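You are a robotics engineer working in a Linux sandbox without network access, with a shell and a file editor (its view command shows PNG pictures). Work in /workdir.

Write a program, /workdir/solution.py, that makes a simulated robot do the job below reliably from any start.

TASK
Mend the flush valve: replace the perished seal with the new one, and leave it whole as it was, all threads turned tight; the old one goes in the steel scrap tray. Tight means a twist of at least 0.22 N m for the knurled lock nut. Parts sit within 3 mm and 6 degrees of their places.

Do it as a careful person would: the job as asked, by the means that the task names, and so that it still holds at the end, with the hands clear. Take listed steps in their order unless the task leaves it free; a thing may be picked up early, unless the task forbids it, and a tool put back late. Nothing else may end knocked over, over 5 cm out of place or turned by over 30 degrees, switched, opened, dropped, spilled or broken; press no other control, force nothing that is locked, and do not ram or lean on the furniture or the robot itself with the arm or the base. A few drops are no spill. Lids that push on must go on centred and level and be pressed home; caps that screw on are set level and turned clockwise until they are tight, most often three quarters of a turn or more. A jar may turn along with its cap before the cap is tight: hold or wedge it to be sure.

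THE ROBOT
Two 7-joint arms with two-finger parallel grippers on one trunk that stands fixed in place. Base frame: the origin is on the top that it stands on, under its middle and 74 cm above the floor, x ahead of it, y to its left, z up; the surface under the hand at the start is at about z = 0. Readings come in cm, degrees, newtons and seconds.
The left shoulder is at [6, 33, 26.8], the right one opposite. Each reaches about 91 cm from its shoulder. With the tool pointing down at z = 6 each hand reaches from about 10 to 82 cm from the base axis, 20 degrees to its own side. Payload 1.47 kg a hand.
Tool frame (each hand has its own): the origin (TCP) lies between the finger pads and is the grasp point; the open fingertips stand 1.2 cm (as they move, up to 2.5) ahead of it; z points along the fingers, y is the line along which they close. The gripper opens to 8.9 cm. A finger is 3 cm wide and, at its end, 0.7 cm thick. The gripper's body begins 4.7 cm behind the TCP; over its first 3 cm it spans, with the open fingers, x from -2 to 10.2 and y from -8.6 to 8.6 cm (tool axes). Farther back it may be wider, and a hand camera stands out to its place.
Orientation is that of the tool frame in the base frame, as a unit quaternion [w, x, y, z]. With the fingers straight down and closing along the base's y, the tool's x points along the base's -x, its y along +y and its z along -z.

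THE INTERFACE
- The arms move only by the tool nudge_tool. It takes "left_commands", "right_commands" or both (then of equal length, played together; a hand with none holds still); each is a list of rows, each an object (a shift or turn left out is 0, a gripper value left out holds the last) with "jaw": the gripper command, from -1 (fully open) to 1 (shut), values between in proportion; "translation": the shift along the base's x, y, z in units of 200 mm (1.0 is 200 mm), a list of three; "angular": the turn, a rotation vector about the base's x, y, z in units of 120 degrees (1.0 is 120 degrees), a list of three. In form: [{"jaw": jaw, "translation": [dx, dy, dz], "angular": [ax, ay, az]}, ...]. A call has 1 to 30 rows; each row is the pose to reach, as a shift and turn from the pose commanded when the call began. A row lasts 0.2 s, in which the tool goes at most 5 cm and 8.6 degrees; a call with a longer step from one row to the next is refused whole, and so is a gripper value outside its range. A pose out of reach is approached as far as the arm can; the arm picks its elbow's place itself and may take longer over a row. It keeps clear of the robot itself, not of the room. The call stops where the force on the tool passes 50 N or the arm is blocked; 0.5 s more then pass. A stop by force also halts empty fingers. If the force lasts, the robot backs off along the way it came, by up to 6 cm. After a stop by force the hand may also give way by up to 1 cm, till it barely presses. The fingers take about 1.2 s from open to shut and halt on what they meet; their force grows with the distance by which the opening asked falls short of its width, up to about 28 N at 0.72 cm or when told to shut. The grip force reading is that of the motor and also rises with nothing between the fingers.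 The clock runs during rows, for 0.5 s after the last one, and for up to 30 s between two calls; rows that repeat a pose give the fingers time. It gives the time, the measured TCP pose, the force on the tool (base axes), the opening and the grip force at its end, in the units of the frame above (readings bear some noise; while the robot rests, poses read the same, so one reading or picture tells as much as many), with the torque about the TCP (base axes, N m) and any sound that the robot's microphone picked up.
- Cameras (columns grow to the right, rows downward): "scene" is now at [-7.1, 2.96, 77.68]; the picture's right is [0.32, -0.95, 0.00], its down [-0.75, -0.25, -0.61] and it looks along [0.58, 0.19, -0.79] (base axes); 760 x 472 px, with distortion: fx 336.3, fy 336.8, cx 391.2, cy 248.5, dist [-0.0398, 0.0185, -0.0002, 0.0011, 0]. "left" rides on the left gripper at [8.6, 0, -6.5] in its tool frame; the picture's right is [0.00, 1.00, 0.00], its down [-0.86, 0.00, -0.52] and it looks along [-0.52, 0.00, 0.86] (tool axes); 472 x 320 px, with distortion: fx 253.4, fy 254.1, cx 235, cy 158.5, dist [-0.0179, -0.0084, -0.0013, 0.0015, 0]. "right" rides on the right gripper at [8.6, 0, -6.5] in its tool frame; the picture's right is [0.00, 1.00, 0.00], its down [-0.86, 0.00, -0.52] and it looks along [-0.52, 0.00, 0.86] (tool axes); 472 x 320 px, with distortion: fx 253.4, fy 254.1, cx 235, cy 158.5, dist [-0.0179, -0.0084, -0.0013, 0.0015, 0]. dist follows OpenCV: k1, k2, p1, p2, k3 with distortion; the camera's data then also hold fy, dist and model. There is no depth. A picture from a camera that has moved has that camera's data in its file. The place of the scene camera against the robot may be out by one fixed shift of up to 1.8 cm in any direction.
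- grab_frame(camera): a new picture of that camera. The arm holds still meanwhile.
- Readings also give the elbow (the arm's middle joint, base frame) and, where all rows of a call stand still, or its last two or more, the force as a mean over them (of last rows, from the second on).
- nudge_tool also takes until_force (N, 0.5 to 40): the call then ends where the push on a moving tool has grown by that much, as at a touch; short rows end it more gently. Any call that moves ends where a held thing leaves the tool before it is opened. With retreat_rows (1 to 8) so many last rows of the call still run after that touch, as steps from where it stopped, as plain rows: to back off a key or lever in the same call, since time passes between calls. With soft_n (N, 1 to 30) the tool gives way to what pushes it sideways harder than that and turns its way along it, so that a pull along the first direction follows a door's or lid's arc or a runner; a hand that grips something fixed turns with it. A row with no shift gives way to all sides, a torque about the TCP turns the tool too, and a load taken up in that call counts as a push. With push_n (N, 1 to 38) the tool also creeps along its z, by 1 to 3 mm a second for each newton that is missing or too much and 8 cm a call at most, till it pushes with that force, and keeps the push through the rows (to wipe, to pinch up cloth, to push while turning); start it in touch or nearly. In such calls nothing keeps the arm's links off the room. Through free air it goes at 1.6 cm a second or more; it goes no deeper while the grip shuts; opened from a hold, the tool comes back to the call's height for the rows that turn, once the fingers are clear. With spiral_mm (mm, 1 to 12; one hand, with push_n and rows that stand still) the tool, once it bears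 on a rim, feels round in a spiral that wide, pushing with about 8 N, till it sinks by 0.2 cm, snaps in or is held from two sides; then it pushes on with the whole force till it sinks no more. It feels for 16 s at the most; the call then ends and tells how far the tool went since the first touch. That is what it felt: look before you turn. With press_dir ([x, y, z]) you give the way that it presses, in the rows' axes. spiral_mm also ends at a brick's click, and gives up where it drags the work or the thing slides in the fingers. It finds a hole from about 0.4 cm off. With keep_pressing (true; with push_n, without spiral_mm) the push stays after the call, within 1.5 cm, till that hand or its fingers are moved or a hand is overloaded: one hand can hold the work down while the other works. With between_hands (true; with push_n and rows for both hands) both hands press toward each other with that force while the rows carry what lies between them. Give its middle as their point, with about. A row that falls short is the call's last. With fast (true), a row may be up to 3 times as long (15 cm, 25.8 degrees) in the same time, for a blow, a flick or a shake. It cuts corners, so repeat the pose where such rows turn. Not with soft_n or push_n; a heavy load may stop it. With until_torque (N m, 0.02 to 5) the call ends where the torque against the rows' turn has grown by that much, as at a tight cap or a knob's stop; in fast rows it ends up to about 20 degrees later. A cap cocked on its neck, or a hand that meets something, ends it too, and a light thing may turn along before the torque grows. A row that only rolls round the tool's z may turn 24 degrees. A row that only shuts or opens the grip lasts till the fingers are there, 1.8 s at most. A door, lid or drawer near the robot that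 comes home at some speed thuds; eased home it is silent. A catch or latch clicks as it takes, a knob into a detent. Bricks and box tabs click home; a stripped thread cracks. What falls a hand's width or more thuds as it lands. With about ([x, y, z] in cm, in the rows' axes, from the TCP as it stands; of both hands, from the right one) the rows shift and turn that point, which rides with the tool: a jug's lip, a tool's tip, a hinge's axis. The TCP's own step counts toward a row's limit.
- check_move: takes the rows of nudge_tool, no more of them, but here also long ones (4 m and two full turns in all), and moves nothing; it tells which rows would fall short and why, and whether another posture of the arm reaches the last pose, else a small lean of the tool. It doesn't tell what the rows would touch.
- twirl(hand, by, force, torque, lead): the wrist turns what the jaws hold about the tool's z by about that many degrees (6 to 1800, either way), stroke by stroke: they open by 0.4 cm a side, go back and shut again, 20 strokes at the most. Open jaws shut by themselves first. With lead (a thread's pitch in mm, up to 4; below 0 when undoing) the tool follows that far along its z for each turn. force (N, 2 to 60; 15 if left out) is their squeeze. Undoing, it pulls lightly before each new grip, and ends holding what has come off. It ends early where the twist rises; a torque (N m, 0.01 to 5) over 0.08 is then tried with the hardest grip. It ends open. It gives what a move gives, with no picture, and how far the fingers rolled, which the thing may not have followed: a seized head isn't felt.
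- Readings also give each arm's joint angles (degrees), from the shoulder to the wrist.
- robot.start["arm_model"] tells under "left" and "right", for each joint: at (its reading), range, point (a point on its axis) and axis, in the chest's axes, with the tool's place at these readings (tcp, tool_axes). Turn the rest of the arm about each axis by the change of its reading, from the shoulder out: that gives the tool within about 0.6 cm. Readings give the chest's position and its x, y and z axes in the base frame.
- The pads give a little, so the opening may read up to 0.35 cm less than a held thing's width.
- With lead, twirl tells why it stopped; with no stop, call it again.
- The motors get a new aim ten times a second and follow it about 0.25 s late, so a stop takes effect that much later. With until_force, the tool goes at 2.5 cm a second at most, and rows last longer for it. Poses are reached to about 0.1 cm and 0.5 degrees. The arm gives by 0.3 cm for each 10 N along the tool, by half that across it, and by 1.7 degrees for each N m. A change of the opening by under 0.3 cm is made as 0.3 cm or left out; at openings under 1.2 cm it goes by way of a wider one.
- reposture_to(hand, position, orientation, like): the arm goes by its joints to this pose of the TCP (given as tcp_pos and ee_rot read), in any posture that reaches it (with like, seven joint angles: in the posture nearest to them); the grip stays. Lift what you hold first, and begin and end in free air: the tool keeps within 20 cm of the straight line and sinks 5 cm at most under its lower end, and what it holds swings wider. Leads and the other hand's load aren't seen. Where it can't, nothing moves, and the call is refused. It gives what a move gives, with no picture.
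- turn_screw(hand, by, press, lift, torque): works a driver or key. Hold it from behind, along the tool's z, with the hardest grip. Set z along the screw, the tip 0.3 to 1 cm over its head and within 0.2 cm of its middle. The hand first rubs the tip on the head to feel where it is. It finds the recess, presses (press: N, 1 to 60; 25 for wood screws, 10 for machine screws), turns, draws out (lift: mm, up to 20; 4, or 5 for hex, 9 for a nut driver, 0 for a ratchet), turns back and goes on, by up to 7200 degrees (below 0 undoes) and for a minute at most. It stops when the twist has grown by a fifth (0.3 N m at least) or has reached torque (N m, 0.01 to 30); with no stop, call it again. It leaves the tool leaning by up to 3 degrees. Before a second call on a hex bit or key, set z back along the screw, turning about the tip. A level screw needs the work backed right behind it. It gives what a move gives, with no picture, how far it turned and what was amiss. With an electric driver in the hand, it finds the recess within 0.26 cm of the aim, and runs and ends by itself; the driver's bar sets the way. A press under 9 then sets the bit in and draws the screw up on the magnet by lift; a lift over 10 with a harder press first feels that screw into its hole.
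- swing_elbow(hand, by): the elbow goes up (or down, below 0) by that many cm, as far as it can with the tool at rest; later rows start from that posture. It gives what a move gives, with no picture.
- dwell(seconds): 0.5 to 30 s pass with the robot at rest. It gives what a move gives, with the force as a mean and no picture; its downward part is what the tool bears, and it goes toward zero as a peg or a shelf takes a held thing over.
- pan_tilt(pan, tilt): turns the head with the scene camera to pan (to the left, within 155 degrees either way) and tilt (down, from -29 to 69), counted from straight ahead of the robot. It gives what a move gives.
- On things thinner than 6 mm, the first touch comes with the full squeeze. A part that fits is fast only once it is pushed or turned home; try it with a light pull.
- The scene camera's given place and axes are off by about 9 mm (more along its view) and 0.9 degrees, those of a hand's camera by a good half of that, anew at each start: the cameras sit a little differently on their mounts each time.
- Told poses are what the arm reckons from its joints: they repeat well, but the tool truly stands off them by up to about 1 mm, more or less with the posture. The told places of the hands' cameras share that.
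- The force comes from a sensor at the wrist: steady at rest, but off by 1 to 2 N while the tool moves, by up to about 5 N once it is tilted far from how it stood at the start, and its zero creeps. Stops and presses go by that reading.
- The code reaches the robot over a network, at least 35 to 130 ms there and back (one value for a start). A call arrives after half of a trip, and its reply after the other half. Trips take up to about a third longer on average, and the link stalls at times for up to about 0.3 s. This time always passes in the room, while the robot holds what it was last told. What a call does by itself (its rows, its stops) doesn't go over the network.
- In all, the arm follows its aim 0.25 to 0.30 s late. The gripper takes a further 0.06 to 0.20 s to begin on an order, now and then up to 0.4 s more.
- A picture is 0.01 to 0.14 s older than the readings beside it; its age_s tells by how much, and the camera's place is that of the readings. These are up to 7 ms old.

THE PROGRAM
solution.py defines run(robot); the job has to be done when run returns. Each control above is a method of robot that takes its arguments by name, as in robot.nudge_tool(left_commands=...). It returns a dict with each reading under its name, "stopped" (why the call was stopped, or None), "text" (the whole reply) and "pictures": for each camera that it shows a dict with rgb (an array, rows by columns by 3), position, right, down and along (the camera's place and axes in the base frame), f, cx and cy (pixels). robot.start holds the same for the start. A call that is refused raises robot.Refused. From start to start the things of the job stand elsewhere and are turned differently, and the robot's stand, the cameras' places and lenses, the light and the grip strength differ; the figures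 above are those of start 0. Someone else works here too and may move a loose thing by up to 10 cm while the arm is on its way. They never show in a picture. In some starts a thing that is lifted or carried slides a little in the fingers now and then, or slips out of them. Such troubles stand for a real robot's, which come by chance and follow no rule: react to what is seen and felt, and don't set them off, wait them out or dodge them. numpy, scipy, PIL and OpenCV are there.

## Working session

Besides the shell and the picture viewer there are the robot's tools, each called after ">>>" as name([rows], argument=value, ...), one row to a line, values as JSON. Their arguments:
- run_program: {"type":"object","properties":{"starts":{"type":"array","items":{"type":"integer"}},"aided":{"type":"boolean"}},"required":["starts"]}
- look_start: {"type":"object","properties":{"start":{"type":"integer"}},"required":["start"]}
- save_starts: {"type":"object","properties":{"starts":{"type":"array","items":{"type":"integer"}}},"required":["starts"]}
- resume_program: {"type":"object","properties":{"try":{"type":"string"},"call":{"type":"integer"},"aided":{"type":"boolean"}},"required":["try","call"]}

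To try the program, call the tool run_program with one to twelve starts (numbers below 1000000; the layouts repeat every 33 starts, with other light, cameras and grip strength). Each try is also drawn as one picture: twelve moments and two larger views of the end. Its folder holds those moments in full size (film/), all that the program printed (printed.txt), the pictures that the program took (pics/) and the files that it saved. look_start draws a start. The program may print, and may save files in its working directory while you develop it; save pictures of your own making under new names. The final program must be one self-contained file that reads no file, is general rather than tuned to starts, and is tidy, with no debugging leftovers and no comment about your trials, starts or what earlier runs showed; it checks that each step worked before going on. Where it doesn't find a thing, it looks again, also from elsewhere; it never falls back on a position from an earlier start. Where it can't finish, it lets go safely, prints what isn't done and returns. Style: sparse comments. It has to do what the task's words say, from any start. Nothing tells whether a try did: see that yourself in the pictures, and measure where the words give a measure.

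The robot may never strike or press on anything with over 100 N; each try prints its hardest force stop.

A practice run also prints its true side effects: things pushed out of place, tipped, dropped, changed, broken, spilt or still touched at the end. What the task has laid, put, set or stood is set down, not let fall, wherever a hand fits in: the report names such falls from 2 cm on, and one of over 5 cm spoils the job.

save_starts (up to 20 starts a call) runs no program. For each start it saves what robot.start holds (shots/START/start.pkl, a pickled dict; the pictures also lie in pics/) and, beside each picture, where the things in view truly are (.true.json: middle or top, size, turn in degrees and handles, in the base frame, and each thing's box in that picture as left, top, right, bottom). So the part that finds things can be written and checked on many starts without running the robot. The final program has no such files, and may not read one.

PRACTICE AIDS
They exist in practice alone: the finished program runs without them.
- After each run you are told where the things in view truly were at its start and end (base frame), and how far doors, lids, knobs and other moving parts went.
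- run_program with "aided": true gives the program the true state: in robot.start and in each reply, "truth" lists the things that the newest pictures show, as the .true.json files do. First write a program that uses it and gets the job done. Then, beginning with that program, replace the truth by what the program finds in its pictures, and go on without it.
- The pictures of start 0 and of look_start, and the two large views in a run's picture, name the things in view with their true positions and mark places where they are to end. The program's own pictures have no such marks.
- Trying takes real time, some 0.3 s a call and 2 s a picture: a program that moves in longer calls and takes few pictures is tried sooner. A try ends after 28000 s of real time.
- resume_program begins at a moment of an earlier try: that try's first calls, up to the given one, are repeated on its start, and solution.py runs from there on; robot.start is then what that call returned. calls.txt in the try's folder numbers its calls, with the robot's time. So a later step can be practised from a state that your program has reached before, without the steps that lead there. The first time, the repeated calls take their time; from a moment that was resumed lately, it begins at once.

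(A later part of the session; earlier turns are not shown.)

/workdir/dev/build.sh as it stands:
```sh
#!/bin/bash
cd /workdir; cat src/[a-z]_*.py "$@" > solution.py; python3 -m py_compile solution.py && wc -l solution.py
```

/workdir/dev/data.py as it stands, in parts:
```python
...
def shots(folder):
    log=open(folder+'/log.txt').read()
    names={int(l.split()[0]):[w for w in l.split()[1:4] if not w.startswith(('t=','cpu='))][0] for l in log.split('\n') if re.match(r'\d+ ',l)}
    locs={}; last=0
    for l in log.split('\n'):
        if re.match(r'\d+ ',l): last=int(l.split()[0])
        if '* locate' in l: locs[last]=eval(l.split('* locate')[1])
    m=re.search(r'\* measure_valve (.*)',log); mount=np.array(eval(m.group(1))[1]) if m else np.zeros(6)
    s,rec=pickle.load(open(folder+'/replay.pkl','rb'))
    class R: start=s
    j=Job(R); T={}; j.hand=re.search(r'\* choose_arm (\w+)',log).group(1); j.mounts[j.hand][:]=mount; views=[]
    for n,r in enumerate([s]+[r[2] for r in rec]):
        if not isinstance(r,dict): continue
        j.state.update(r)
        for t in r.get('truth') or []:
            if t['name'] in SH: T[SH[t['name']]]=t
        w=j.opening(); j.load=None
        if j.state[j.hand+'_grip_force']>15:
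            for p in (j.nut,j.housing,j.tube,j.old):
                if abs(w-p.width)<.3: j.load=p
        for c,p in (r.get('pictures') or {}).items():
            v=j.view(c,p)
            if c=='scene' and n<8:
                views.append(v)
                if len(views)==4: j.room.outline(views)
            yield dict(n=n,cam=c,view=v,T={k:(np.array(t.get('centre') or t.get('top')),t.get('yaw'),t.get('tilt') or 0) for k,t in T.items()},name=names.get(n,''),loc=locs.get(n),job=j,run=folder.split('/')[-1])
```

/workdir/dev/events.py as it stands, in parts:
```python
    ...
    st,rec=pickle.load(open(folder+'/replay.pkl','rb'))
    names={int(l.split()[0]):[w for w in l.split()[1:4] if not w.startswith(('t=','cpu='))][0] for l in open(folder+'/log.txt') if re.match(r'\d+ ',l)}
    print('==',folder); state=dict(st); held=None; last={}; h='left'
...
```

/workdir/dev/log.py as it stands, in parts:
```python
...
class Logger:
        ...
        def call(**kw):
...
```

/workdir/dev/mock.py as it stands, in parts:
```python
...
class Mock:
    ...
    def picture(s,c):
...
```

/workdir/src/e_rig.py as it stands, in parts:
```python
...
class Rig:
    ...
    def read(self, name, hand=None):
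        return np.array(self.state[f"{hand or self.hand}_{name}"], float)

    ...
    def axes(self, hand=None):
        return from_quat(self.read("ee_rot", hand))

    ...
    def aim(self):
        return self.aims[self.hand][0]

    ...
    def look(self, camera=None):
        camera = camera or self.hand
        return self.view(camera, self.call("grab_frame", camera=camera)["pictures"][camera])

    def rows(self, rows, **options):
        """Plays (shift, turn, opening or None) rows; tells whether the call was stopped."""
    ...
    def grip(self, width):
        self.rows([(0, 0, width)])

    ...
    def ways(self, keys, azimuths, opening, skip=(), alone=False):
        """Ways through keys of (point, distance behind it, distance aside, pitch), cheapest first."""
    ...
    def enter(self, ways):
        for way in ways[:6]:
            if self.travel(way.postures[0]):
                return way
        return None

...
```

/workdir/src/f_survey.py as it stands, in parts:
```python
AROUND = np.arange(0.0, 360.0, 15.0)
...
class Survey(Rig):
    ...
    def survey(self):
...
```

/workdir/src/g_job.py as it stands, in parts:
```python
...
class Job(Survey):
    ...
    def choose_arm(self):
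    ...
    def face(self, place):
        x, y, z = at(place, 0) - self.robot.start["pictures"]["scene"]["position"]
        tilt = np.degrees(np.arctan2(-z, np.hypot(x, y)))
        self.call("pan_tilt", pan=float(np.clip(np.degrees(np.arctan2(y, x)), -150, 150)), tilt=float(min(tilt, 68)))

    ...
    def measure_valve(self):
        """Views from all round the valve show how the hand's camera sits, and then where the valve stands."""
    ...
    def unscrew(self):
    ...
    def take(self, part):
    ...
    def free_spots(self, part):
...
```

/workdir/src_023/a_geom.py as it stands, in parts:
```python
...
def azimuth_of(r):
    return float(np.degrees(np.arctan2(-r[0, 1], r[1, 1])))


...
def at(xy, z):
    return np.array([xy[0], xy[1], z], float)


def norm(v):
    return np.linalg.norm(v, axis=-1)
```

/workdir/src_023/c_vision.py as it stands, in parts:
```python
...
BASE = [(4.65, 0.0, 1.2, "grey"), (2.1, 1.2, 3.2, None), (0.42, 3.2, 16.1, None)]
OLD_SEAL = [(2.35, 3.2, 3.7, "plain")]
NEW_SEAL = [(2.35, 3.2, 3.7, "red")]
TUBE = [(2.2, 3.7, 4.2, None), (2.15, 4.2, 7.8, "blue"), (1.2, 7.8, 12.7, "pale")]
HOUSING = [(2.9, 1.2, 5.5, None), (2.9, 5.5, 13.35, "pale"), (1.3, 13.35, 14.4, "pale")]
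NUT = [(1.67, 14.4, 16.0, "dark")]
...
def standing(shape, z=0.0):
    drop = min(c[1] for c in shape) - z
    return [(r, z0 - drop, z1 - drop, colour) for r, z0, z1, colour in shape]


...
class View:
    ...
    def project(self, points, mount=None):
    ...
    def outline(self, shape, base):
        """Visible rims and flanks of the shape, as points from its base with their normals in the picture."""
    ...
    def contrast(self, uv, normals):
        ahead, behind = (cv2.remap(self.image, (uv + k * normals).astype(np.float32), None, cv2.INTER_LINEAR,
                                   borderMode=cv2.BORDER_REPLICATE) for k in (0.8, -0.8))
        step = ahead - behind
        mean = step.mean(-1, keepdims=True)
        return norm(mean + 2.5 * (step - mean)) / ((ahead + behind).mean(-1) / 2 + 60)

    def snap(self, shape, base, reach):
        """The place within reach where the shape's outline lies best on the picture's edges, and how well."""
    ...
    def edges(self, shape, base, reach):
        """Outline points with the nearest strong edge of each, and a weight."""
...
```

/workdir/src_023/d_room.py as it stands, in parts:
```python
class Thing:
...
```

```bash
cd /workdir; grep -h 'calibrate' runs/025*/log.txt runs/024*/log.txt| cut -c1-150; cat > /tmp/r.py <<'E'
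exec(open('/workdir/dev/data.py').read())
def over(v,shape,base,k=3,box=None):
    im=cv2.resize(v.picture['rgb'][:,:,::-1],None,fx=k,fy=k,interpolation=cv2.INTER_CUBIC)
    pts,_=v.outline(shape,base); uv=(v.project(base+pts)+.5)*k-.5
    for u in uv: cv2.circle(im,(int(round(u[0])),int(round(u[1]))),1,(0,0,255),-1)
    c=uv.mean(0); return cv2.getRectSubPix(im,box or (460,560),(float(c[0]),float(c[1])))
ims=[]
for s in shots('runs/025_start6'):
    if s['name']=='measure_valve.look': ims.append(over(s['view'],BASE+HOUSING+NUT,at(s['T']['base'][0],0)))
cv2.imwrite('/tmp/a.png',np.hstack(ims))
E
python3 /tmp/r.py
```

```text
    * calibrate [15.91, 16.57] -> [15.87, 16.55] 0.413 [-0.03, 0.05, 0.04, 0.19, 0.25, 0.17]
    * calibrate [46.04, 6.36] -> [46.08, 6.41] 0.424 [0.09, -0.24, -0.82, 0.89, -0.31, -0.17]
    * calibrate [42.41, 11.93] -> [42.67, 11.77] 0.431 [0.11, 0.24, 0.81, 0.52, -0.09, -0.05]
    * calibrate [39.3, 22.94] -> [39.29, 22.92] 0.414 [-0.17, -0.16, -0.02, 0.57, -0.3, -0.21]
    * calibrate [21.16, -23.61] -> [21.15, -23.54] 0.415 [-0.03, -0.33, 0.38, 0.27, -0.57, -0.36]
    * calibrate [46.89, 19.02] -> [47.08, 19.1] 0.43 [0.49, 0.5, -0.89, 0.2, -0.41, -0.15]
    * calibrate [10.59, 15.77] -> [10.65, 15.69] 0.398 [0.36, -0.23, 0.28, 0.9, -0.31, -0.1]
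    * calibrate [7.67, -17.32] -> [7.98, -17.07] 0.429 [0.53, -0.19, -0.53, 0.56, -0.28, -0.07]
    * calibrate [51.03, 23.55] -> [51.01, 23.49] 0.408 [-0.05, -0.02, 0.11, 0.1, 0.4, 0.24]
    * calibrate [45.87, 11.67] -> [45.87, 11.85] 0.399 [0.5, -0.11, 0.4, -0.55, -0.14, -0.02]
    * calibrate [39.52, 5.79] -> [39.55, 5.81] 0.413 [0.23, -0.31, 0.69, 0.14, 0.24, 0.19]
    * calibrate [39.42, 12.75] -> [39.3, 12.87] 0.434 [-0.14, -0.58, -0.17, 0.51, -0.08, -0.09]
    * calibrate [48.22, 24.65] -> [48.28, 24.72] 0.431 [0.24, 0.02, -0.28, 0.5, -0.06, -0.0]
    * calibrate [23.33, -40.39] -> [23.02, -40.22] 0.427 [0.72, 0.0, -1.15, 0.64, -0.16, 0.03]
    * calibrate [21.13, -23.62] -> [21.14, -23.53] 0.414 [-0.02, -0.34, 0.37, 0.25, -0.58, -0.34]
    * calibrate [49.52, 26.43] -> [49.35, 26.4] 0.418 [-0.14, -0.55, -0.26, 0.43, 0.07, 0.0]
    * calibrate [51.02, 23.57] -> [51.02, 23.5] 0.405 [-0.06, -0.02, 0.1, 0.09, 0.4, 0.24]
    * calibrate [2.74, -19.44] -> [3.07, -19.3] 0.434 [0.52, -0.19, -0.66, 0.57, -0.0, 0.06]
```

View /tmp/a.png

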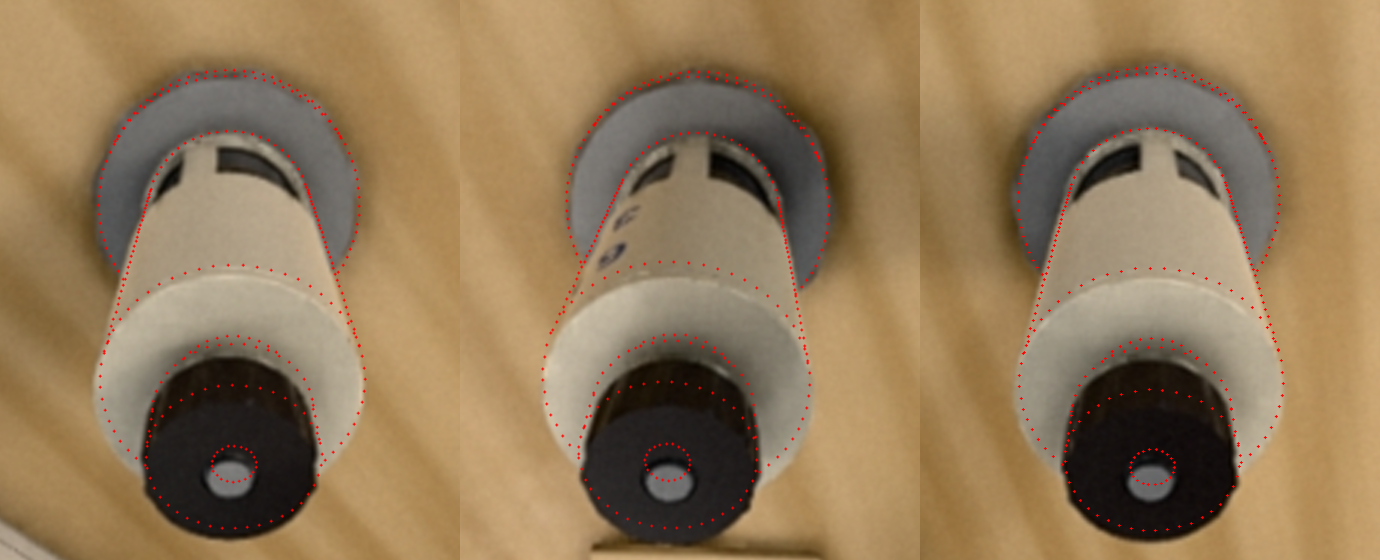

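```bash
cd /workdir; cat > dev/cal.py <<'E'
exec(open('/workdir/dev/data.py').read())
KEY={'valve':'base','lock nut':'nut','housing':'hous','overflow tube':'tube','new seal':'new'}
RUNS=sorted(glob.glob('runs/025_*'))+['runs/024_start%d'%k for k in (0,2,7,13,15,5)]+['runs/023_start17']
def shape_of(k,T,held):
    if k=='new': return standing(NEW_SEAL,2.0)
    if k!='base': return standing({'nut':NUT,'hous':HOUSING,'tube':TUBE}[k])
    b=T['base'][0]; on=lambda n,z:n in T and norm(T[n][0][:2]-b[:2])<.6 and abs(T[n][0][2]-z)<1.1
    if on('hous',7.8): return BASE+HOUSING+(NUT if on('nut',15.2) else [])
    return BASE+(OLD_SEAL if on('old',3.45) else [])+(NEW_SEAL if on('new',3.45) else [])+(TUBE if on('tube',8.2) else [])
def dataset(f):
    C,E=[],[]
    for s in shots(f):
        if not s['loc'] or not s['loc'][1]: continue
        k=KEY[s['loc'][0]]
        if k not in s['T']: continue
        item=dict(view=s['view'],k=k,shape=shape_of(k,s['T'],None),true=s['T'][k][0][:2],az=azimuth_of(s['job'].axes()),name=s['name'],n=s['n'],loc=np.array(s['loc'][2]))
        if s['name'].startswith('measure'): C.append(item)
        elif 'regrip' not in s['name'] or len(E)<4: E.append(item)
    return C,E
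def over(v,shape,base,k=3,box=(300,300)):
    im=cv2.resize(v.picture['rgb'][:,:,::-1],None,fx=k,fy=k,interpolation=cv2.INTER_CUBIC)
    pts,_=v.outline(shape,base); uv=(v.project(base+pts)+.5)*k-.5
    for u in uv: cv2.circle(im,(int(round(u[0])),int(round(u[1]))),1,(0,0,255),-1)
    c=uv.mean(0); return cv2.getRectSubPix(im,box,(float(c[0]),float(c[1])))
E
cat > /tmp/r.py <<'E'
exec(open('/workdir/dev/cal.py').read())
ims=[];im2=[]
for f in ['runs/025_start15','runs/025_start16','runs/025_start10','runs/025_start8']:
    C,E=dataset(f)
    for e in E:
        if e['k']=='nut':
            ims.append(over(e['view'],e['shape'],at(e['true'],0),4)); im2.append(over(e['view'],e['shape'],at(e['loc'],0),4))
cv2.imwrite('/tmp/a.png',np.vstack([np.hstack(ims),np.hstack(im2)]))
E
python3 /tmp/r.py
```

```text
(no output)
```

View /tmp/a.png

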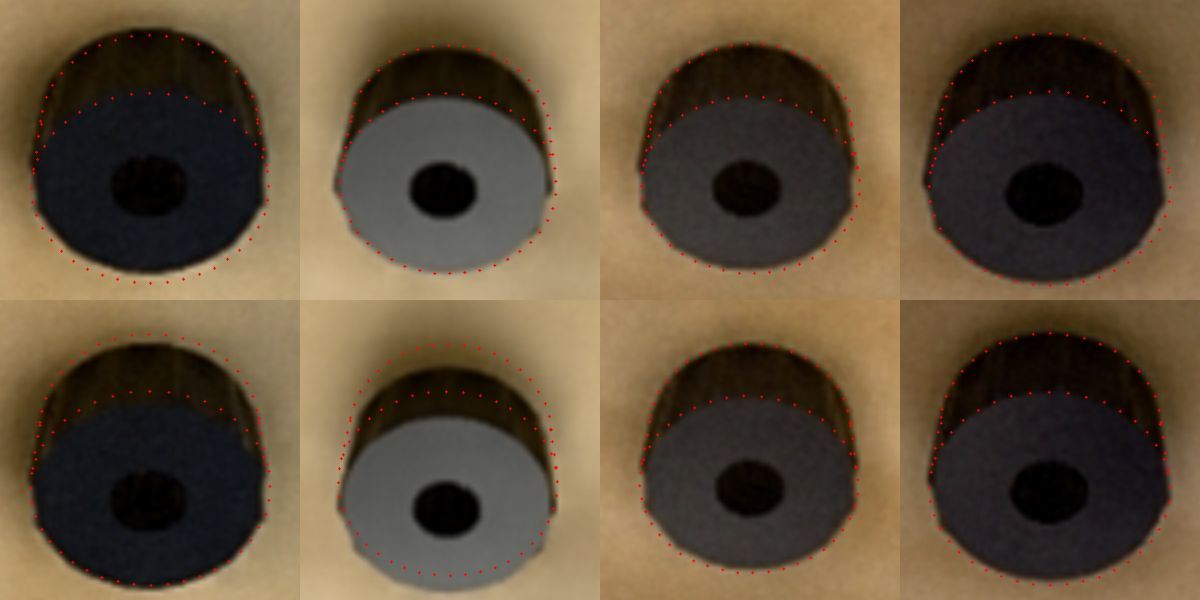

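```bash
cd /workdir; cp -r src src_025; cat > /tmp/r.py <<'E'
exec(open('/workdir/dev/cal.py').read())
def lsq(views,shape,found,place,mount,prior=3.0):
    def misfit(x):
        gaps=np.concatenate([w*((v.project(at(x,0)+points,x[2:])-uv)*normals).sum(1) for v,(points,uv,normals,w) in zip(views,found)])
        return np.concatenate([gaps/(1+gaps**2/0.5)**0.25,prior*x[2:]])
    fit=optimize.least_squares(misfit,np.concatenate([place,mount]),max_nfev=20)
    mount[:]=fit.x[2:]; return fit.x[:2]
def quality(views,shape,place):
    q=[]
    for v in views:
        pts,nor=v.outline(shape,at(place,0)); q.append(np.tanh(v.contrast(v.project(at(place,0)+pts)[None],nor)/0.15).mean())
    return np.mean(q)
def cal2(views,shape,place):
    mount=views[0].mount; best=None
    for along,down in [(0,0),(0,-.5),(0,.5),(-.8,0),(.8,0)]:
        mount[:]=[0,down,along,0,0,0]; p=place
        for i,reach in enumerate((6,4,2.5,2,1.5)):
            found=[v.edges(shape,v.snap(shape,at(p,0),1.5)[0] if i==0 else at(p,0),reach) for v in views]
            p=lsq(views,shape,found,p,mount)
        q=quality(views,shape,p); print('     ',along,down,round(q,3),p.round(2),mount.round(2))
        if best is None or q>best[0]: best=q,p,mount.copy()
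    mount[:]=best[2]; return best[1]
for f in ['runs/025_start6','runs/025_start15','runs/025_start11']:
    C,E=dataset(f); views=[c['view'] for c in C][-3:]; mount=views[0].mount
    print(f,C[-1]['true'],[c['name'][-20:] for c in C],'old q',quality(views,C[-1]['shape'],C[-1]['true']),mount)
    t=time.time(); cal2(views,C[-1]['shape'],np.mean([c['loc'] for c in C[-3:]],0)); print(time.time()-t)
    views=[c['view'] for c in C]; cal2(views,C[-1]['shape'],np.mean([c['loc'] for c in C[-3:]],0))
E
python3 /tmp/r.py
```

```text
runs/025_start6 [46.  11.9] ['re_valve.locate.look', 'and_over.locate.look', 'measure_valve.look', 'measure_valve.look', 'measure_valve.look'] old q 0.700485 [ 0.5  -0.11  0.4  -0.55 -0.14 -0.02]
      0 0 0.881 [45.9  11.86] [ 0.5  -0.66  0.6   0.39 -0.17 -0.05]
      0 -0.5 0.881 [45.9  11.87] [ 0.5  -0.66  0.6   0.39 -0.17 -0.04]
      0 0.5 0.73 [45.87 11.85] [ 0.49 -0.11  0.43 -0.58 -0.15 -0.03]
      -0.8 0 0.696 [45.87 11.85] [ 0.48  0.17  0.17 -0.87 -0.17 -0.04]
      0.8 0 0.881 [45.9  11.87] [ 0.5  -0.66  0.6   0.4  -0.17 -0.04]
1.714946985244751
      0 0 0.892 [45.91 11.86] [ 0.5  -0.65  0.61  0.35 -0.14 -0.15]
      0 -0.5 0.892 [45.91 11.86] [ 0.5  -0.65  0.61  0.36 -0.14 -0.16]
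      0 0.5 0.891 [45.9  11.86] [ 0.5  -0.63  0.61  0.31 -0.15 -0.15]
      -0.8 0 0.743 [45.89 11.85] [ 0.47 -0.07  0.37 -0.5  -0.18 -0.08]
      0.8 0 0.892 [45.91 11.86] [ 0.5  -0.65  0.61  0.36 -0.14 -0.16]
runs/025_start15 [ 21.1 -23.6] ['re_valve.locate.look', 'and_over.locate.look', 'measure_valve.look', 'measure_valve.look', 'measure_valve.look'] old q 0.8742059 [-0.03 -0.33  0.38  0.27 -0.57 -0.36]
      0 0 0.913 [ 21.15 -23.54] [-0.03 -0.34  0.38  0.3  -0.58 -0.37]
      0 -0.5 0.913 [ 21.15 -23.54] [-0.03 -0.34  0.38  0.3  -0.58 -0.37]
      0 0.5 0.912 [ 21.15 -23.53] [-0.03 -0.34  0.38  0.3  -0.58 -0.37]
      -0.8 0 0.77 [ 21.15 -23.54] [-0.02  0.14  0.26 -0.52 -0.56 -0.35]
      0.8 0 0.913 [ 21.15 -23.54] [-0.03 -0.34  0.38  0.3  -0.58 -0.37]
1.4879817962646484
      0 0 0.907 [ 21.15 -23.54] [-0.01 -0.32  0.37  0.24 -0.5  -0.45]
      0 -0.5 0.907 [ 21.15 -23.54] [-0.   -0.33  0.37  0.25 -0.48 -0.45]
      0 0.5 0.907 [ 21.15 -23.54] [-0.   -0.33  0.37  0.25 -0.49 -0.44]
      -0.8 0 0.906 [ 21.15 -23.54] [-0.01 -0.29  0.38  0.17 -0.49 -0.45]
      0.8 0 0.907 [ 21.15 -23.54] [-0.   -0.33  0.37  0.24 -0.49 -0.46]
runs/025_start11 [42.8 11.7] ['re_valve.locate.look', 'and_over.locate.look', 'measure_valve.look', 'measure_valve.look', 'measure_valve.look'] old q 0.8473587 [ 0.11  0.24  0.81  0.52 -0.09 -0.05]
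      0 0 0.899 [42.7  11.75] [ 0.1   0.12  0.81  0.86 -0.13 -0.04]
      0 -0.5 0.899 [42.7  11.75] [ 0.1   0.12  0.8   0.87 -0.13 -0.04]
      0 0.5 0.898 [42.7  11.75] [ 0.1   0.13  0.8   0.83 -0.12 -0.04]
      -0.8 0 0.809 [42.61 11.79] [ 0.13  0.48  0.73  0.09 -0.04 -0.04]
      0.8 0 0.899 [42.7  11.75] [ 0.1   0.12  0.8   0.87 -0.13 -0.04]
1.6136219501495361
      0 0 0.907 [42.71 11.74] [ 0.11  0.12  0.8   0.88 -0.12 -0.03]
      0 -0.5 0.907 [42.71 11.74] [ 0.11  0.12  0.81  0.88 -0.12 -0.03]
      0 0.5 0.907 [42.71 11.74] [ 0.11  0.12  0.81  0.87 -0.12 -0.03]
      -0.8 0 0.819 [42.69 11.74] [ 0.1   0.5   0.78  0.14 -0.15 -0.02]
      0.8 0 0.907 [42.71 11.74] [ 0.11  0.12  0.81  0.88 -0.12 -0.04]
```

```bash
cd /workdir; cat > dev/e12.py <<'E'


def mend(self):
    self.survey(); self.choose_arm(); self.face(self.valve.place); self.measure_valve(); self.unscrew()
    rng = np.random.default_rng(int(abs(self.valve.place[0]) * 100))
    for part in (self.nut, self.housing, self.tube, self.old, self.spare):
        if self.load is not part:
            self.take(part)
        here = self.aim.copy()
        spot = next(self.free_spots(part)).place
        shift = at(spot - here[:2], 0)
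        n = 8
        k0 = int(rng.integers(2, 6))
        self.rows([(shift * k / n, 0, part.width + 0.6 if k >= k0 else None) for k in range(1, n + 1)] + [(shift, 0, None)] * 3)
        self.load = None
        self.grip(8.9)
        self.call('dwell', seconds=2.0)
        self.things.append(Thing('x', [(4, 0, 13 if part is self.housing else 5, None)], spot))
        for first in (0, 180):
            if self.enter(self.ways([(at(spot, 32), 0.0, 0.0, 90.0)], first + AROUND[:8], 8.9)):
                self.look()
        self.look('scene')


Job.mend = mend
E
dev/build.sh dev/log.py dev/e12.py
```

```text
1638 solution.py
```

>>> run_program(starts=[0,2,3,7,8,10], aided=true)

```text
start 0: the program ran to its end; ended at 228 s after 141 calls; force stops 0; side effects: fv worn was dropped, not set down; picture: runs/026_start0/film.png
truly, at the start (base frame, cm): flush valve base middle [48.2, 24.7, 8.1], turned 177.0 degrees; new seal middle [25.1, 28.5, 2.3], turned 179.0 degrees; overflow tube middle [48.2, 24.7, 8.2], turned 177.0 degrees; valve float middle [48.2, 24.7, 6.0], turned 177.0 degrees; valve housing middle [48.2, 24.7, 7.8], turned 177.0 degrees; knurled lock nut middle [48.2, 24.7, 15.2], turned 177.0 degrees; perished seal middle [48.2, 24.7, 3.5], turned 177.0 degrees; scrap top [78.9, 28.2, 0.4], turned 154.0 degrees; valve leaflet middle [53.8, -13.7, 13.3], turned 172.0 degrees; seal board middle [25.1, 28.5, 1.4], turned 179.0 degrees; small t-shirt middle [13.9, -12.8, 3.2], its own corners (two of the hem, then the upper outer ends) [[13.5, -4.9, 0.1], [14.3, -12.1, 0.1], [4.1, -17.7, 0.1], [21.6, -7.3, 0.1]], the middle of its top edge [11.7, -21.2, 0.5], 21% lying open
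truly, at the end (base frame, cm): flush valve base middle [48.3, 24.8, 8.1], turned 179.0 degrees; new seal middle [34.5, 19.6, 0.3], turned -103.0 degrees; overflow tube middle [54.7, 29.9, 4.5], turned 179.0 degrees; valve float middle [54.7, 29.9, 2.3], turned 179.0 degrees; valve housing middle [54.5, 20.0, 6.6], turned 178.0 degrees; knurled lock nut middle [45.7, 19.4, 1.4], turned -33.0 degrees; perished seal middle [35.2, 13.7, 0.3], turned -180.0 degrees; scrap top [78.9, 28.2, 0.4], turned 154.0 degrees; valve leaflet middle [53.8, -13.7, 13.3], turned 172.0 degrees; potted plant middle [25.0, -58.0, 38.5], turned 180.0 degrees
The seal is replaced and the lock nut is tight.
calls 141 sim 228.2 real 470

start 2: the program ran to its end; ended at 217 s after 131 calls; force stops 0; side effects: none; picture: runs/026_start2/film.png
truly, at the start (base frame, cm): flush valve base middle [49.4, 26.3, 8.1], turned 158.0 degrees; new seal middle [29.4, 18.7, 2.3], turned -169.0 degrees; overflow tube middle [49.4, 26.3, 8.2], turned 158.0 degrees; valve float middle [49.4, 26.3, 6.0], turned 158.0 degrees; valve housing middle [49.4, 26.3, 7.8], turned 158.0 degrees; knurled lock nut middle [49.4, 26.3, 15.2], turned 158.0 degrees; perished seal middle [49.4, 26.3, 3.5], turned 158.0 degrees; scrap top [77.5, 11.9, 0.4], turned 166.0 degrees; valve leaflet middle [50.7, -15.2, 13.3], turned 164.0 degrees; seal board middle [29.4, 18.7, 1.4], turned -169.0 degrees
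truly, at the end (base frame, cm): flush valve base middle [49.3, 26.3, 8.1], turned 160.0 degrees; new seal middle [29.4, 18.7, 2.3], turned -169.0 degrees; overflow tube middle [49.2, 26.2, 8.2], turned 163.0 degrees; valve float middle [49.2, 26.2, 6.0], turned 160.0 degrees; valve housing middle [55.2, 26.3, 13.2], turned 93.0 degrees; knurled lock nut middle [50.3, 18.7, 0.8], turned -12.0 degrees; perished seal middle [49.2, 26.2, 3.4], turned 163.0 degrees; scrap top [77.5, 11.9, 0.4], turned 166.0 degrees; valve leaflet middle [50.7, -15.2, 13.3], turned 164.0 degrees; seal board middle [29.4, 18.7, 1.4], turned -169.0 degrees; steel scrap tray middle [77.5, 11.9, 1.4], turned 166.0 degrees
Not finished: the valve doesn't stay in one place
calls 131 sim 216.5 real 446

start 3: the program ran to its end; ended at 291 s after 190 calls; force stops 0; side effects: fv worn was dropped, not set down; picture: runs/026_start3/film.png
truly, at the start (base frame, cm): flush valve base middle [10.7, 15.7, 8.1], turned 91.0 degrees; valve housing middle [10.7, 15.7, 7.8], turned 91.0 degrees; knurled lock nut middle [10.7, 15.7, 15.2], turned 91.0 degrees; scrap top [28.0, -15.3, 0.4], turned 109.0 degrees; steel scrap tray middle [28.0, -15.3, 1.4], turned 109.0 degrees
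truly, at the end (base frame, cm): flush valve base middle [10.5, 15.7, 8.1], turned 94.0 degrees; new seal middle [16.8, 38.9, 0.8], turned 162.0 degrees; overflow tube middle [8.9, -1.1, 1.9], turned 168.0 degrees; valve float middle [9.6, 0.7, 2.1], turned 159.0 degrees; valve housing middle [15.7, -8.9, 2.9], turned 101.0 degrees; knurled lock nut middle [16.5, 27.1, 0.8], turned -172.0 degrees; perished seal middle [-0.2, 15.1, 0.3], turned -51.0 degrees; scrap top [28.0, -15.3, 0.4], turned 109.0 degrees; valve leaflet middle [-17.7, 21.9, 13.3], turned 84.0 degrees; small t-shirt middle [-12.8, 56.1, 3.2], its own corners (two of the hem, then the upper outer ends) [[-4.9, 56.5, 0.1], [-12.1, 55.7, 0.1], [-17.7, 65.9, 0.1], [-7.3, 48.4, 0.1]], the middle of its top edge [-21.2, 58.3, 0.5], 21% lying open; steel scrap tray middle [28.0, -15.3, 1.4], turned 109.0 degrees; seal board middle [21.2, 44.0, 1.4], turned 65.0 degrees
The seal is replaced and the lock nut is tight.
calls 190 sim 290.4 real 577

start 7: the program ran to its end; ended at 275 s after 181 calls; force stops 0; side effects: fv worn was dropped, not set down; picture: runs/026_start7/film.png
truly, at the start (base frame, cm): flush valve base middle [3.0, -19.4, 8.1], turned -99.0 degrees; valve housing middle [3.0, -19.4, 7.8], turned -99.0 degrees; knurled lock nut middle [3.0, -19.4, 15.2], turned -99.0 degrees; scrap top [17.6, 6.4, 0.4], turned -76.0 degrees; valve leaflet middle [39.7, -27.4, 13.3], turned -93.0 degrees; small t-shirt middle [37.8, -61.1, 3.2], its own corners (two of the hem, then the upper outer ends) [[29.9, -61.5, 0.1], [37.1, -60.7, 0.1], [42.7, -70.9, 0.1], [32.3, -53.4, 0.1]], the middle of its top edge [46.2, -63.3, 0.5], 21% lying open; purple towel middle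 [35.8, 17.3, 1.8], its own corners [[33.6, 24.0, 0.3], [26.6, 9.3, 0.3], [47.6, 7.5, 0.3], [35.6, 22.7, 4.8]], 32% lying open; steel scrap tray middle [17.6, 6.4, 1.4], turned -76.0 degrees; seal board middle [9.2, -52.4, 1.4], turned -112.0 degrees
truly, at the end (base frame, cm): flush valve base middle [3.0, -19.2, 8.1], turned -94.0 degrees; overflow tube middle [-13.2, -24.5, 2.0], turned 153.0 degrees; valve float middle [-13.2, -24.6, 2.1], turned 149.0 degrees; valve housing middle [25.6, -5.5, 2.9], turned -146.0 degrees; knurled lock nut middle [26.8, -29.0, 0.8], turned 19.0 degrees; perished seal middle [-2.6, -14.0, 0.3], turned -81.0 degrees; scrap top [17.6, 6.4, 0.4], turned -76.0 degrees; purple towel middle [35.8, 17.3, 1.8], its own corners [[33.6, 24.0, 0.3], [26.6, 9.3, 0.3], [47.6, 7.5, 0.3], [35.6, 22.7, 4.8]], 32% lying open; steel scrap tray middle [17.6, 6.4, 1.4], turned -76.0 degrees
Not finished: no clear way to the new seal
calls 181 sim 272.3 real 604

start 8: the program ran to its end; ended at 262 s after 169 calls; force stops 0; side effects: fv seal is still touched; fv worn was dropped, not set down; picture: runs/026_start8/film.png
truly, at the start (base frame, cm): flush valve base middle [39.5, 5.7, 8.1], turned 137.0 degrees; new seal middle [24.6, 28.1, 2.3], turned -166.0 degrees; overflow tube middle [39.5, 5.7, 8.2], turned 137.0 degrees; valve float middle [39.5, 5.7, 6.0], turned 137.0 degrees; valve housing middle [39.5, 5.7, 7.8], turned 137.0 degrees; knurled lock nut middle [39.5, 5.7, 15.2], turned 137.0 degrees; perished seal middle [39.5, 5.7, 3.5], turned 137.0 degrees; scrap top [82.5, 27.5, 0.4], turned -163.0 degrees; valve leaflet middle [57.6, -15.8, 13.3], turned 174.0 degrees; seal board middle [24.6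, 28.1, 1.4], turned -166.0 degrees; small t-shirt middle [13.9, -12.8, 3.2], its own corners (two of the hem, then the upper outer ends) [[13.5, -4.9, 0.1], [14.3, -12.1, 0.1], [4.1, -17.7, 0.1], [21.6, -7.3, 0.1]], the middle of its top edge [11.7, -21.2, 0.5], 21% lying open
truly, at the end (base frame, cm): flush valve base middle [39.5, 5.9, 8.1], turned 141.0 degrees; new seal middle [24.6, 28.1, 18.2], turned -166.0 degrees; overflow tube middle [42.1, 16.4, 4.5], turned 133.0 degrees; valve float middle [42.1, 16.4, 2.3], turned 133.0 degrees; valve housing middle [24.3, 5.1, 2.9], turned 89.0 degrees; knurled lock nut middle [47.7, 10.5, 0.8], turned 50.0 degrees; perished seal middle [32.5, -3.2, 0.3], turned 128.0 degrees; scrap top [82.5, 27.5, 0.4], turned -163.0 degrees; seal board middle [24.6, 28.1, 1.4], turned -166.0 degrees; candle middle [40.0, -59.0, 29.8], turned 180.0 degrees; valve leaflet middle [57.6, -15.8, 13.3], turned 174.0 degrees; potted plant middle [25.0, -58.0, 38.5], turned 180.0 degrees
Traceback (most recent call last):
  File "solution.py", line 1605, in run
    real_run(log)
    ~~~~~~~~^^^^^
  File "solution.py", line 1492, in run
    job.mend()
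    ~~~~~~~~^^
  File "solution.py", line 1627, in mend
    self.rows([(shift * k / n, 0, part.width + 0.6 if k >= k0 else None) for k in range(1, n + 1)] + [(shift, 0, None)] * 3)
    ~~~~~~~~~^^^^^^^^^^^^^^^^^^^^^^^^^^^^^^^^^^^^^^^^^^^^^^^^^^^^^^^^^^^^^^^^^^^^^^^^^^^^^^^^^^^^^^^^^^^^^^^^^^^^^^^^^^^^^^^
  File "solution.py", line 680, in rows
    stopped = bool(self.call("nudge_tool", **{self.hand + "_commands": commands}, **options)["stopped"])
                   ~~~~~~~~~^^^^^^^^^^^^^^^^^^^^^^^^^^^^^^^^^^^^^^^^^^^^^^^^^^^^^^^^^^^^^^^^
  File "solution.py", line 615, in call
    reply = getattr(self.robot, control)(**arguments)
  File "solution.py", line 1545, in call
    rep = getattr(s.r, name)(**kw)
Refused: row 1 steps farther than a row can; nothing moved

calls 169 sim 261.9 real 528

start 10: the program ran to its end; ended at 226 s after 142 calls; force stops 0; side effects: fv worn was dropped, not set down; picture: runs/026_start10/film.png
truly, at the start (base frame, cm): flush valve base middle [46.1, 6.4, 8.1], turned 122.0 degrees; new seal middle [26.1, 29.5, 2.3], turned -168.0 degrees; overflow tube middle [46.1, 6.4, 8.2], turned 122.0 degrees; valve float middle [46.1, 6.4, 6.0], turned 122.0 degrees; valve housing middle [46.1, 6.4, 7.8], turned 122.0 degrees; knurled lock nut middle [46.1, 6.4, 15.2], turned 122.0 degrees; perished seal middle [46.1, 6.4, 3.5], turned 122.0 degrees; scrap top [78.1, 31.9, 0.4], turned -179.0 degrees; valve leaflet middle [52.4, -17.4, 13.3], turned 172.0 degrees; seal board middle [26.1, 29.5, 1.4], turned -168.0 degrees; small t-shirt middle [13.9, -12.8, 3.2], its own corners (two of the hem, then the upper outer ends) [[13.5, -4.9, 0.1], [14.3, -12.1, 0.1], [4.1, -17.7, 0.1], [21.6, -7.3, 0.1]], the middle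 of its top edge [11.7, -21.2, 0.5], 21% lying open; steel scrap tray middle [78.1, 31.9, 1.4], turned -179.0 degrees
truly, at the end (base frame, cm): flush valve base middle [46.0, 6.5, 8.1], turned 123.0 degrees; new seal middle [21.9, 23.4, 1.0], turned 177.0 degrees; overflow tube middle [31.6, 5.1, 1.9], turned 97.0 degrees; valve float middle [33.6, 5.4, 2.1], turned 98.0 degrees; valve housing middle [54.6, 14.9, 2.9], turned 178.0 degrees; knurled lock nut middle [50.0, 17.2, 1.7], turned -49.0 degrees; perished seal middle [35.5, 10.5, 0.3], turned 154.0 degrees; scrap top [78.1, 31.9, 0.4], turned -179.0 degrees; valve leaflet middle [52.4, -17.4, 13.3], turned 172.0 degrees; seal board middle [26.1, 29.5, 1.4], turned -168.0 degrees; small t-shirt middle [13.9, -12.8, 3.2], its own corners (two of the hem, then the upper outer ends) [[13.5, -4.9, 0.1], [14.3, -12.1, 0.1], [4.1, -17.7, 0.1], [21.6, -7.3, 0.1]], the middle of its top edge [11.7, -21.2, 0.5], 21% lying open
The seal is replaced and the lock nut is tight.
calls 142 sim 225.8 real 469
```

```bash
cd /workdir; cat > /tmp/r.py <<'E'
exec(open('/workdir/dev/data.py').read())
ims=[]
for f in sorted(glob.glob('runs/026_*')):
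    S=[s for s in shots(f) if s['name']=='look' and s['cam']!='scene']
    print(f,len(S),{k:(t[0].tolist(),t[2]) for k,t in S[-1]['T'].items() if k!='tray' and k!='board'})
    ims.append(S[-1]['view'].picture['rgb'][:,:,::-1])
cv2.imwrite('/tmp/a.png',np.vstack([np.hstack(ims[:3]),np.hstack(ims[3:])]))
E
python3 /tmp/r.py
```

```text
Traceback (most recent call last):
  File "/tmp/r.py", line 4, in <module>
    S=[s for s in shots(f) if s['name']=='look' and s['cam']!='scene']
                  ~~~~~^^^
  File "<string>", line 8, in shots
IndexError: list index out of range
```

View /tmp/a.png

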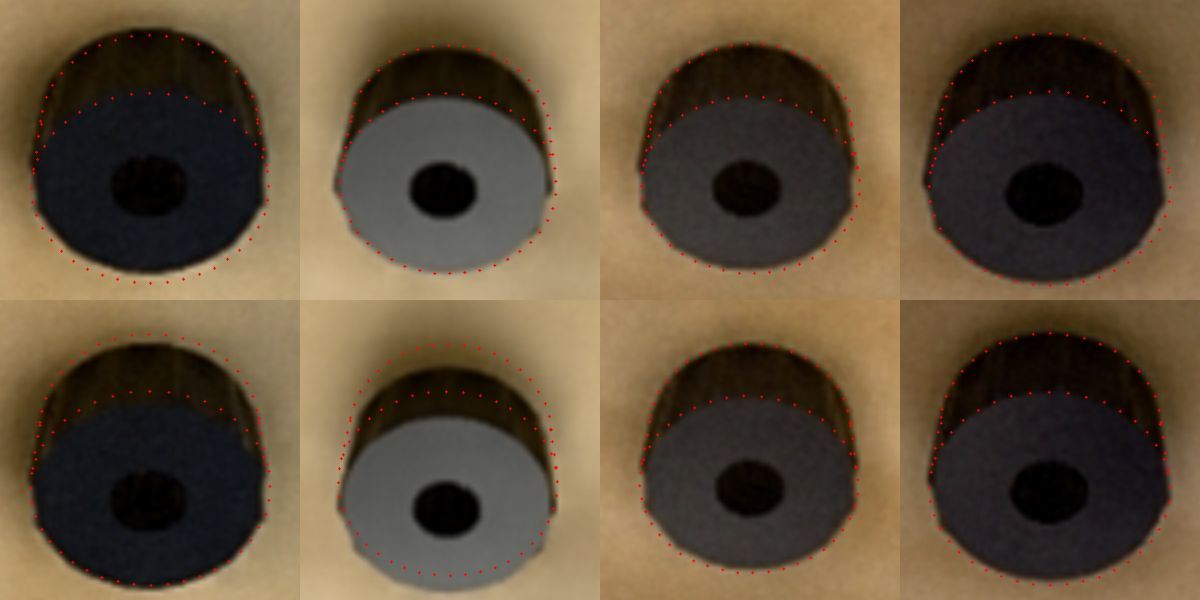

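```bash
cd /workdir; sed -i "s/if not w.startswith(('t=','cpu='))\]\[0\] for l in log/if not w.startswith(('t=','cpu='))].__add__([''])[0] for l in log/" dev/data.py; sed -i "s/if not w.startswith(('t=','cpu='))\]\[0\] for l in open/if not w.startswith(('t=','cpu='))].__add__([''])[0] for l in open/" dev/events.py; python3 /tmp/r.py && echo ok
```

```text
runs/026_start0 10 {'base': ([48.3, 24.8, 8.1], 0), 'new': ([34.5, 19.6, 0.3], 180), 'tube': ([54.7, 29.9, 4.5], 0), 'hous': ([54.5, 20.0, 6.6], 0), 'nut': ([45.7, 19.4, 1.4], 157), 'old': ([35.2, 13.7, 0.3], 0)}
runs/026_start10 10 {'base': ([46.0, 6.5, 8.1], 0), 'new': ([21.9, 23.4, 1.0], 19), 'tube': ([31.6, 5.1, 1.9], 93), 'hous': ([54.6, 14.9, 2.9], 90), 'nut': ([50.0, 17.2, 1.7], 90), 'old': ([35.5, 10.5, 0.3], 180)}
runs/026_start2 4 {'base': ([49.3, 26.3, 8.1], 0), 'new': ([29.4, 18.7, 2.3], 0), 'tube': ([49.2, 26.3, 8.2], 0), 'hous': ([55.1, 25.9, 13.2], 64), 'nut': ([50.3, 18.7, 0.8], 180), 'old': ([49.2, 26.3, 3.4], 0)}
runs/026_start3 10 {'base': ([10.5, 15.7, 8.1], 0), 'hous': ([15.7, -8.9, 2.9], 90), 'nut': ([16.5, 27.1, 0.8], 180), 'old': ([-0.2, 15.1, 0.3], 180), 'new': ([16.8, 38.9, 0.8], 166), 'tube': ([8.9, -1.1, 1.9], 93)}
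runs/026_start7 7 {'base': ([3.0, -19.2, 8.1], 0), 'hous': ([25.6, -5.5, 2.9], 90), 'nut': ([26.8, -29.0, 0.8], 180), 'new': ([9.2, -52.4, 2.3], 0), 'old': ([-2.6, -14.0, 0.3], 0), 'tube': ([-13.2, -24.5, 2.0], 92)}
runs/026_start8 8 {'base': ([39.5, 5.9, 8.1], 0), 'new': ([24.6, 28.1, 2.3], 0), 'tube': ([42.1, 16.4, 4.5], 0), 'hous': ([24.3, 5.1, 2.9], 90), 'nut': ([47.7, 10.5, 0.8], 180), 'old': ([32.5, -3.2, 0.3], 180)}
ok
```

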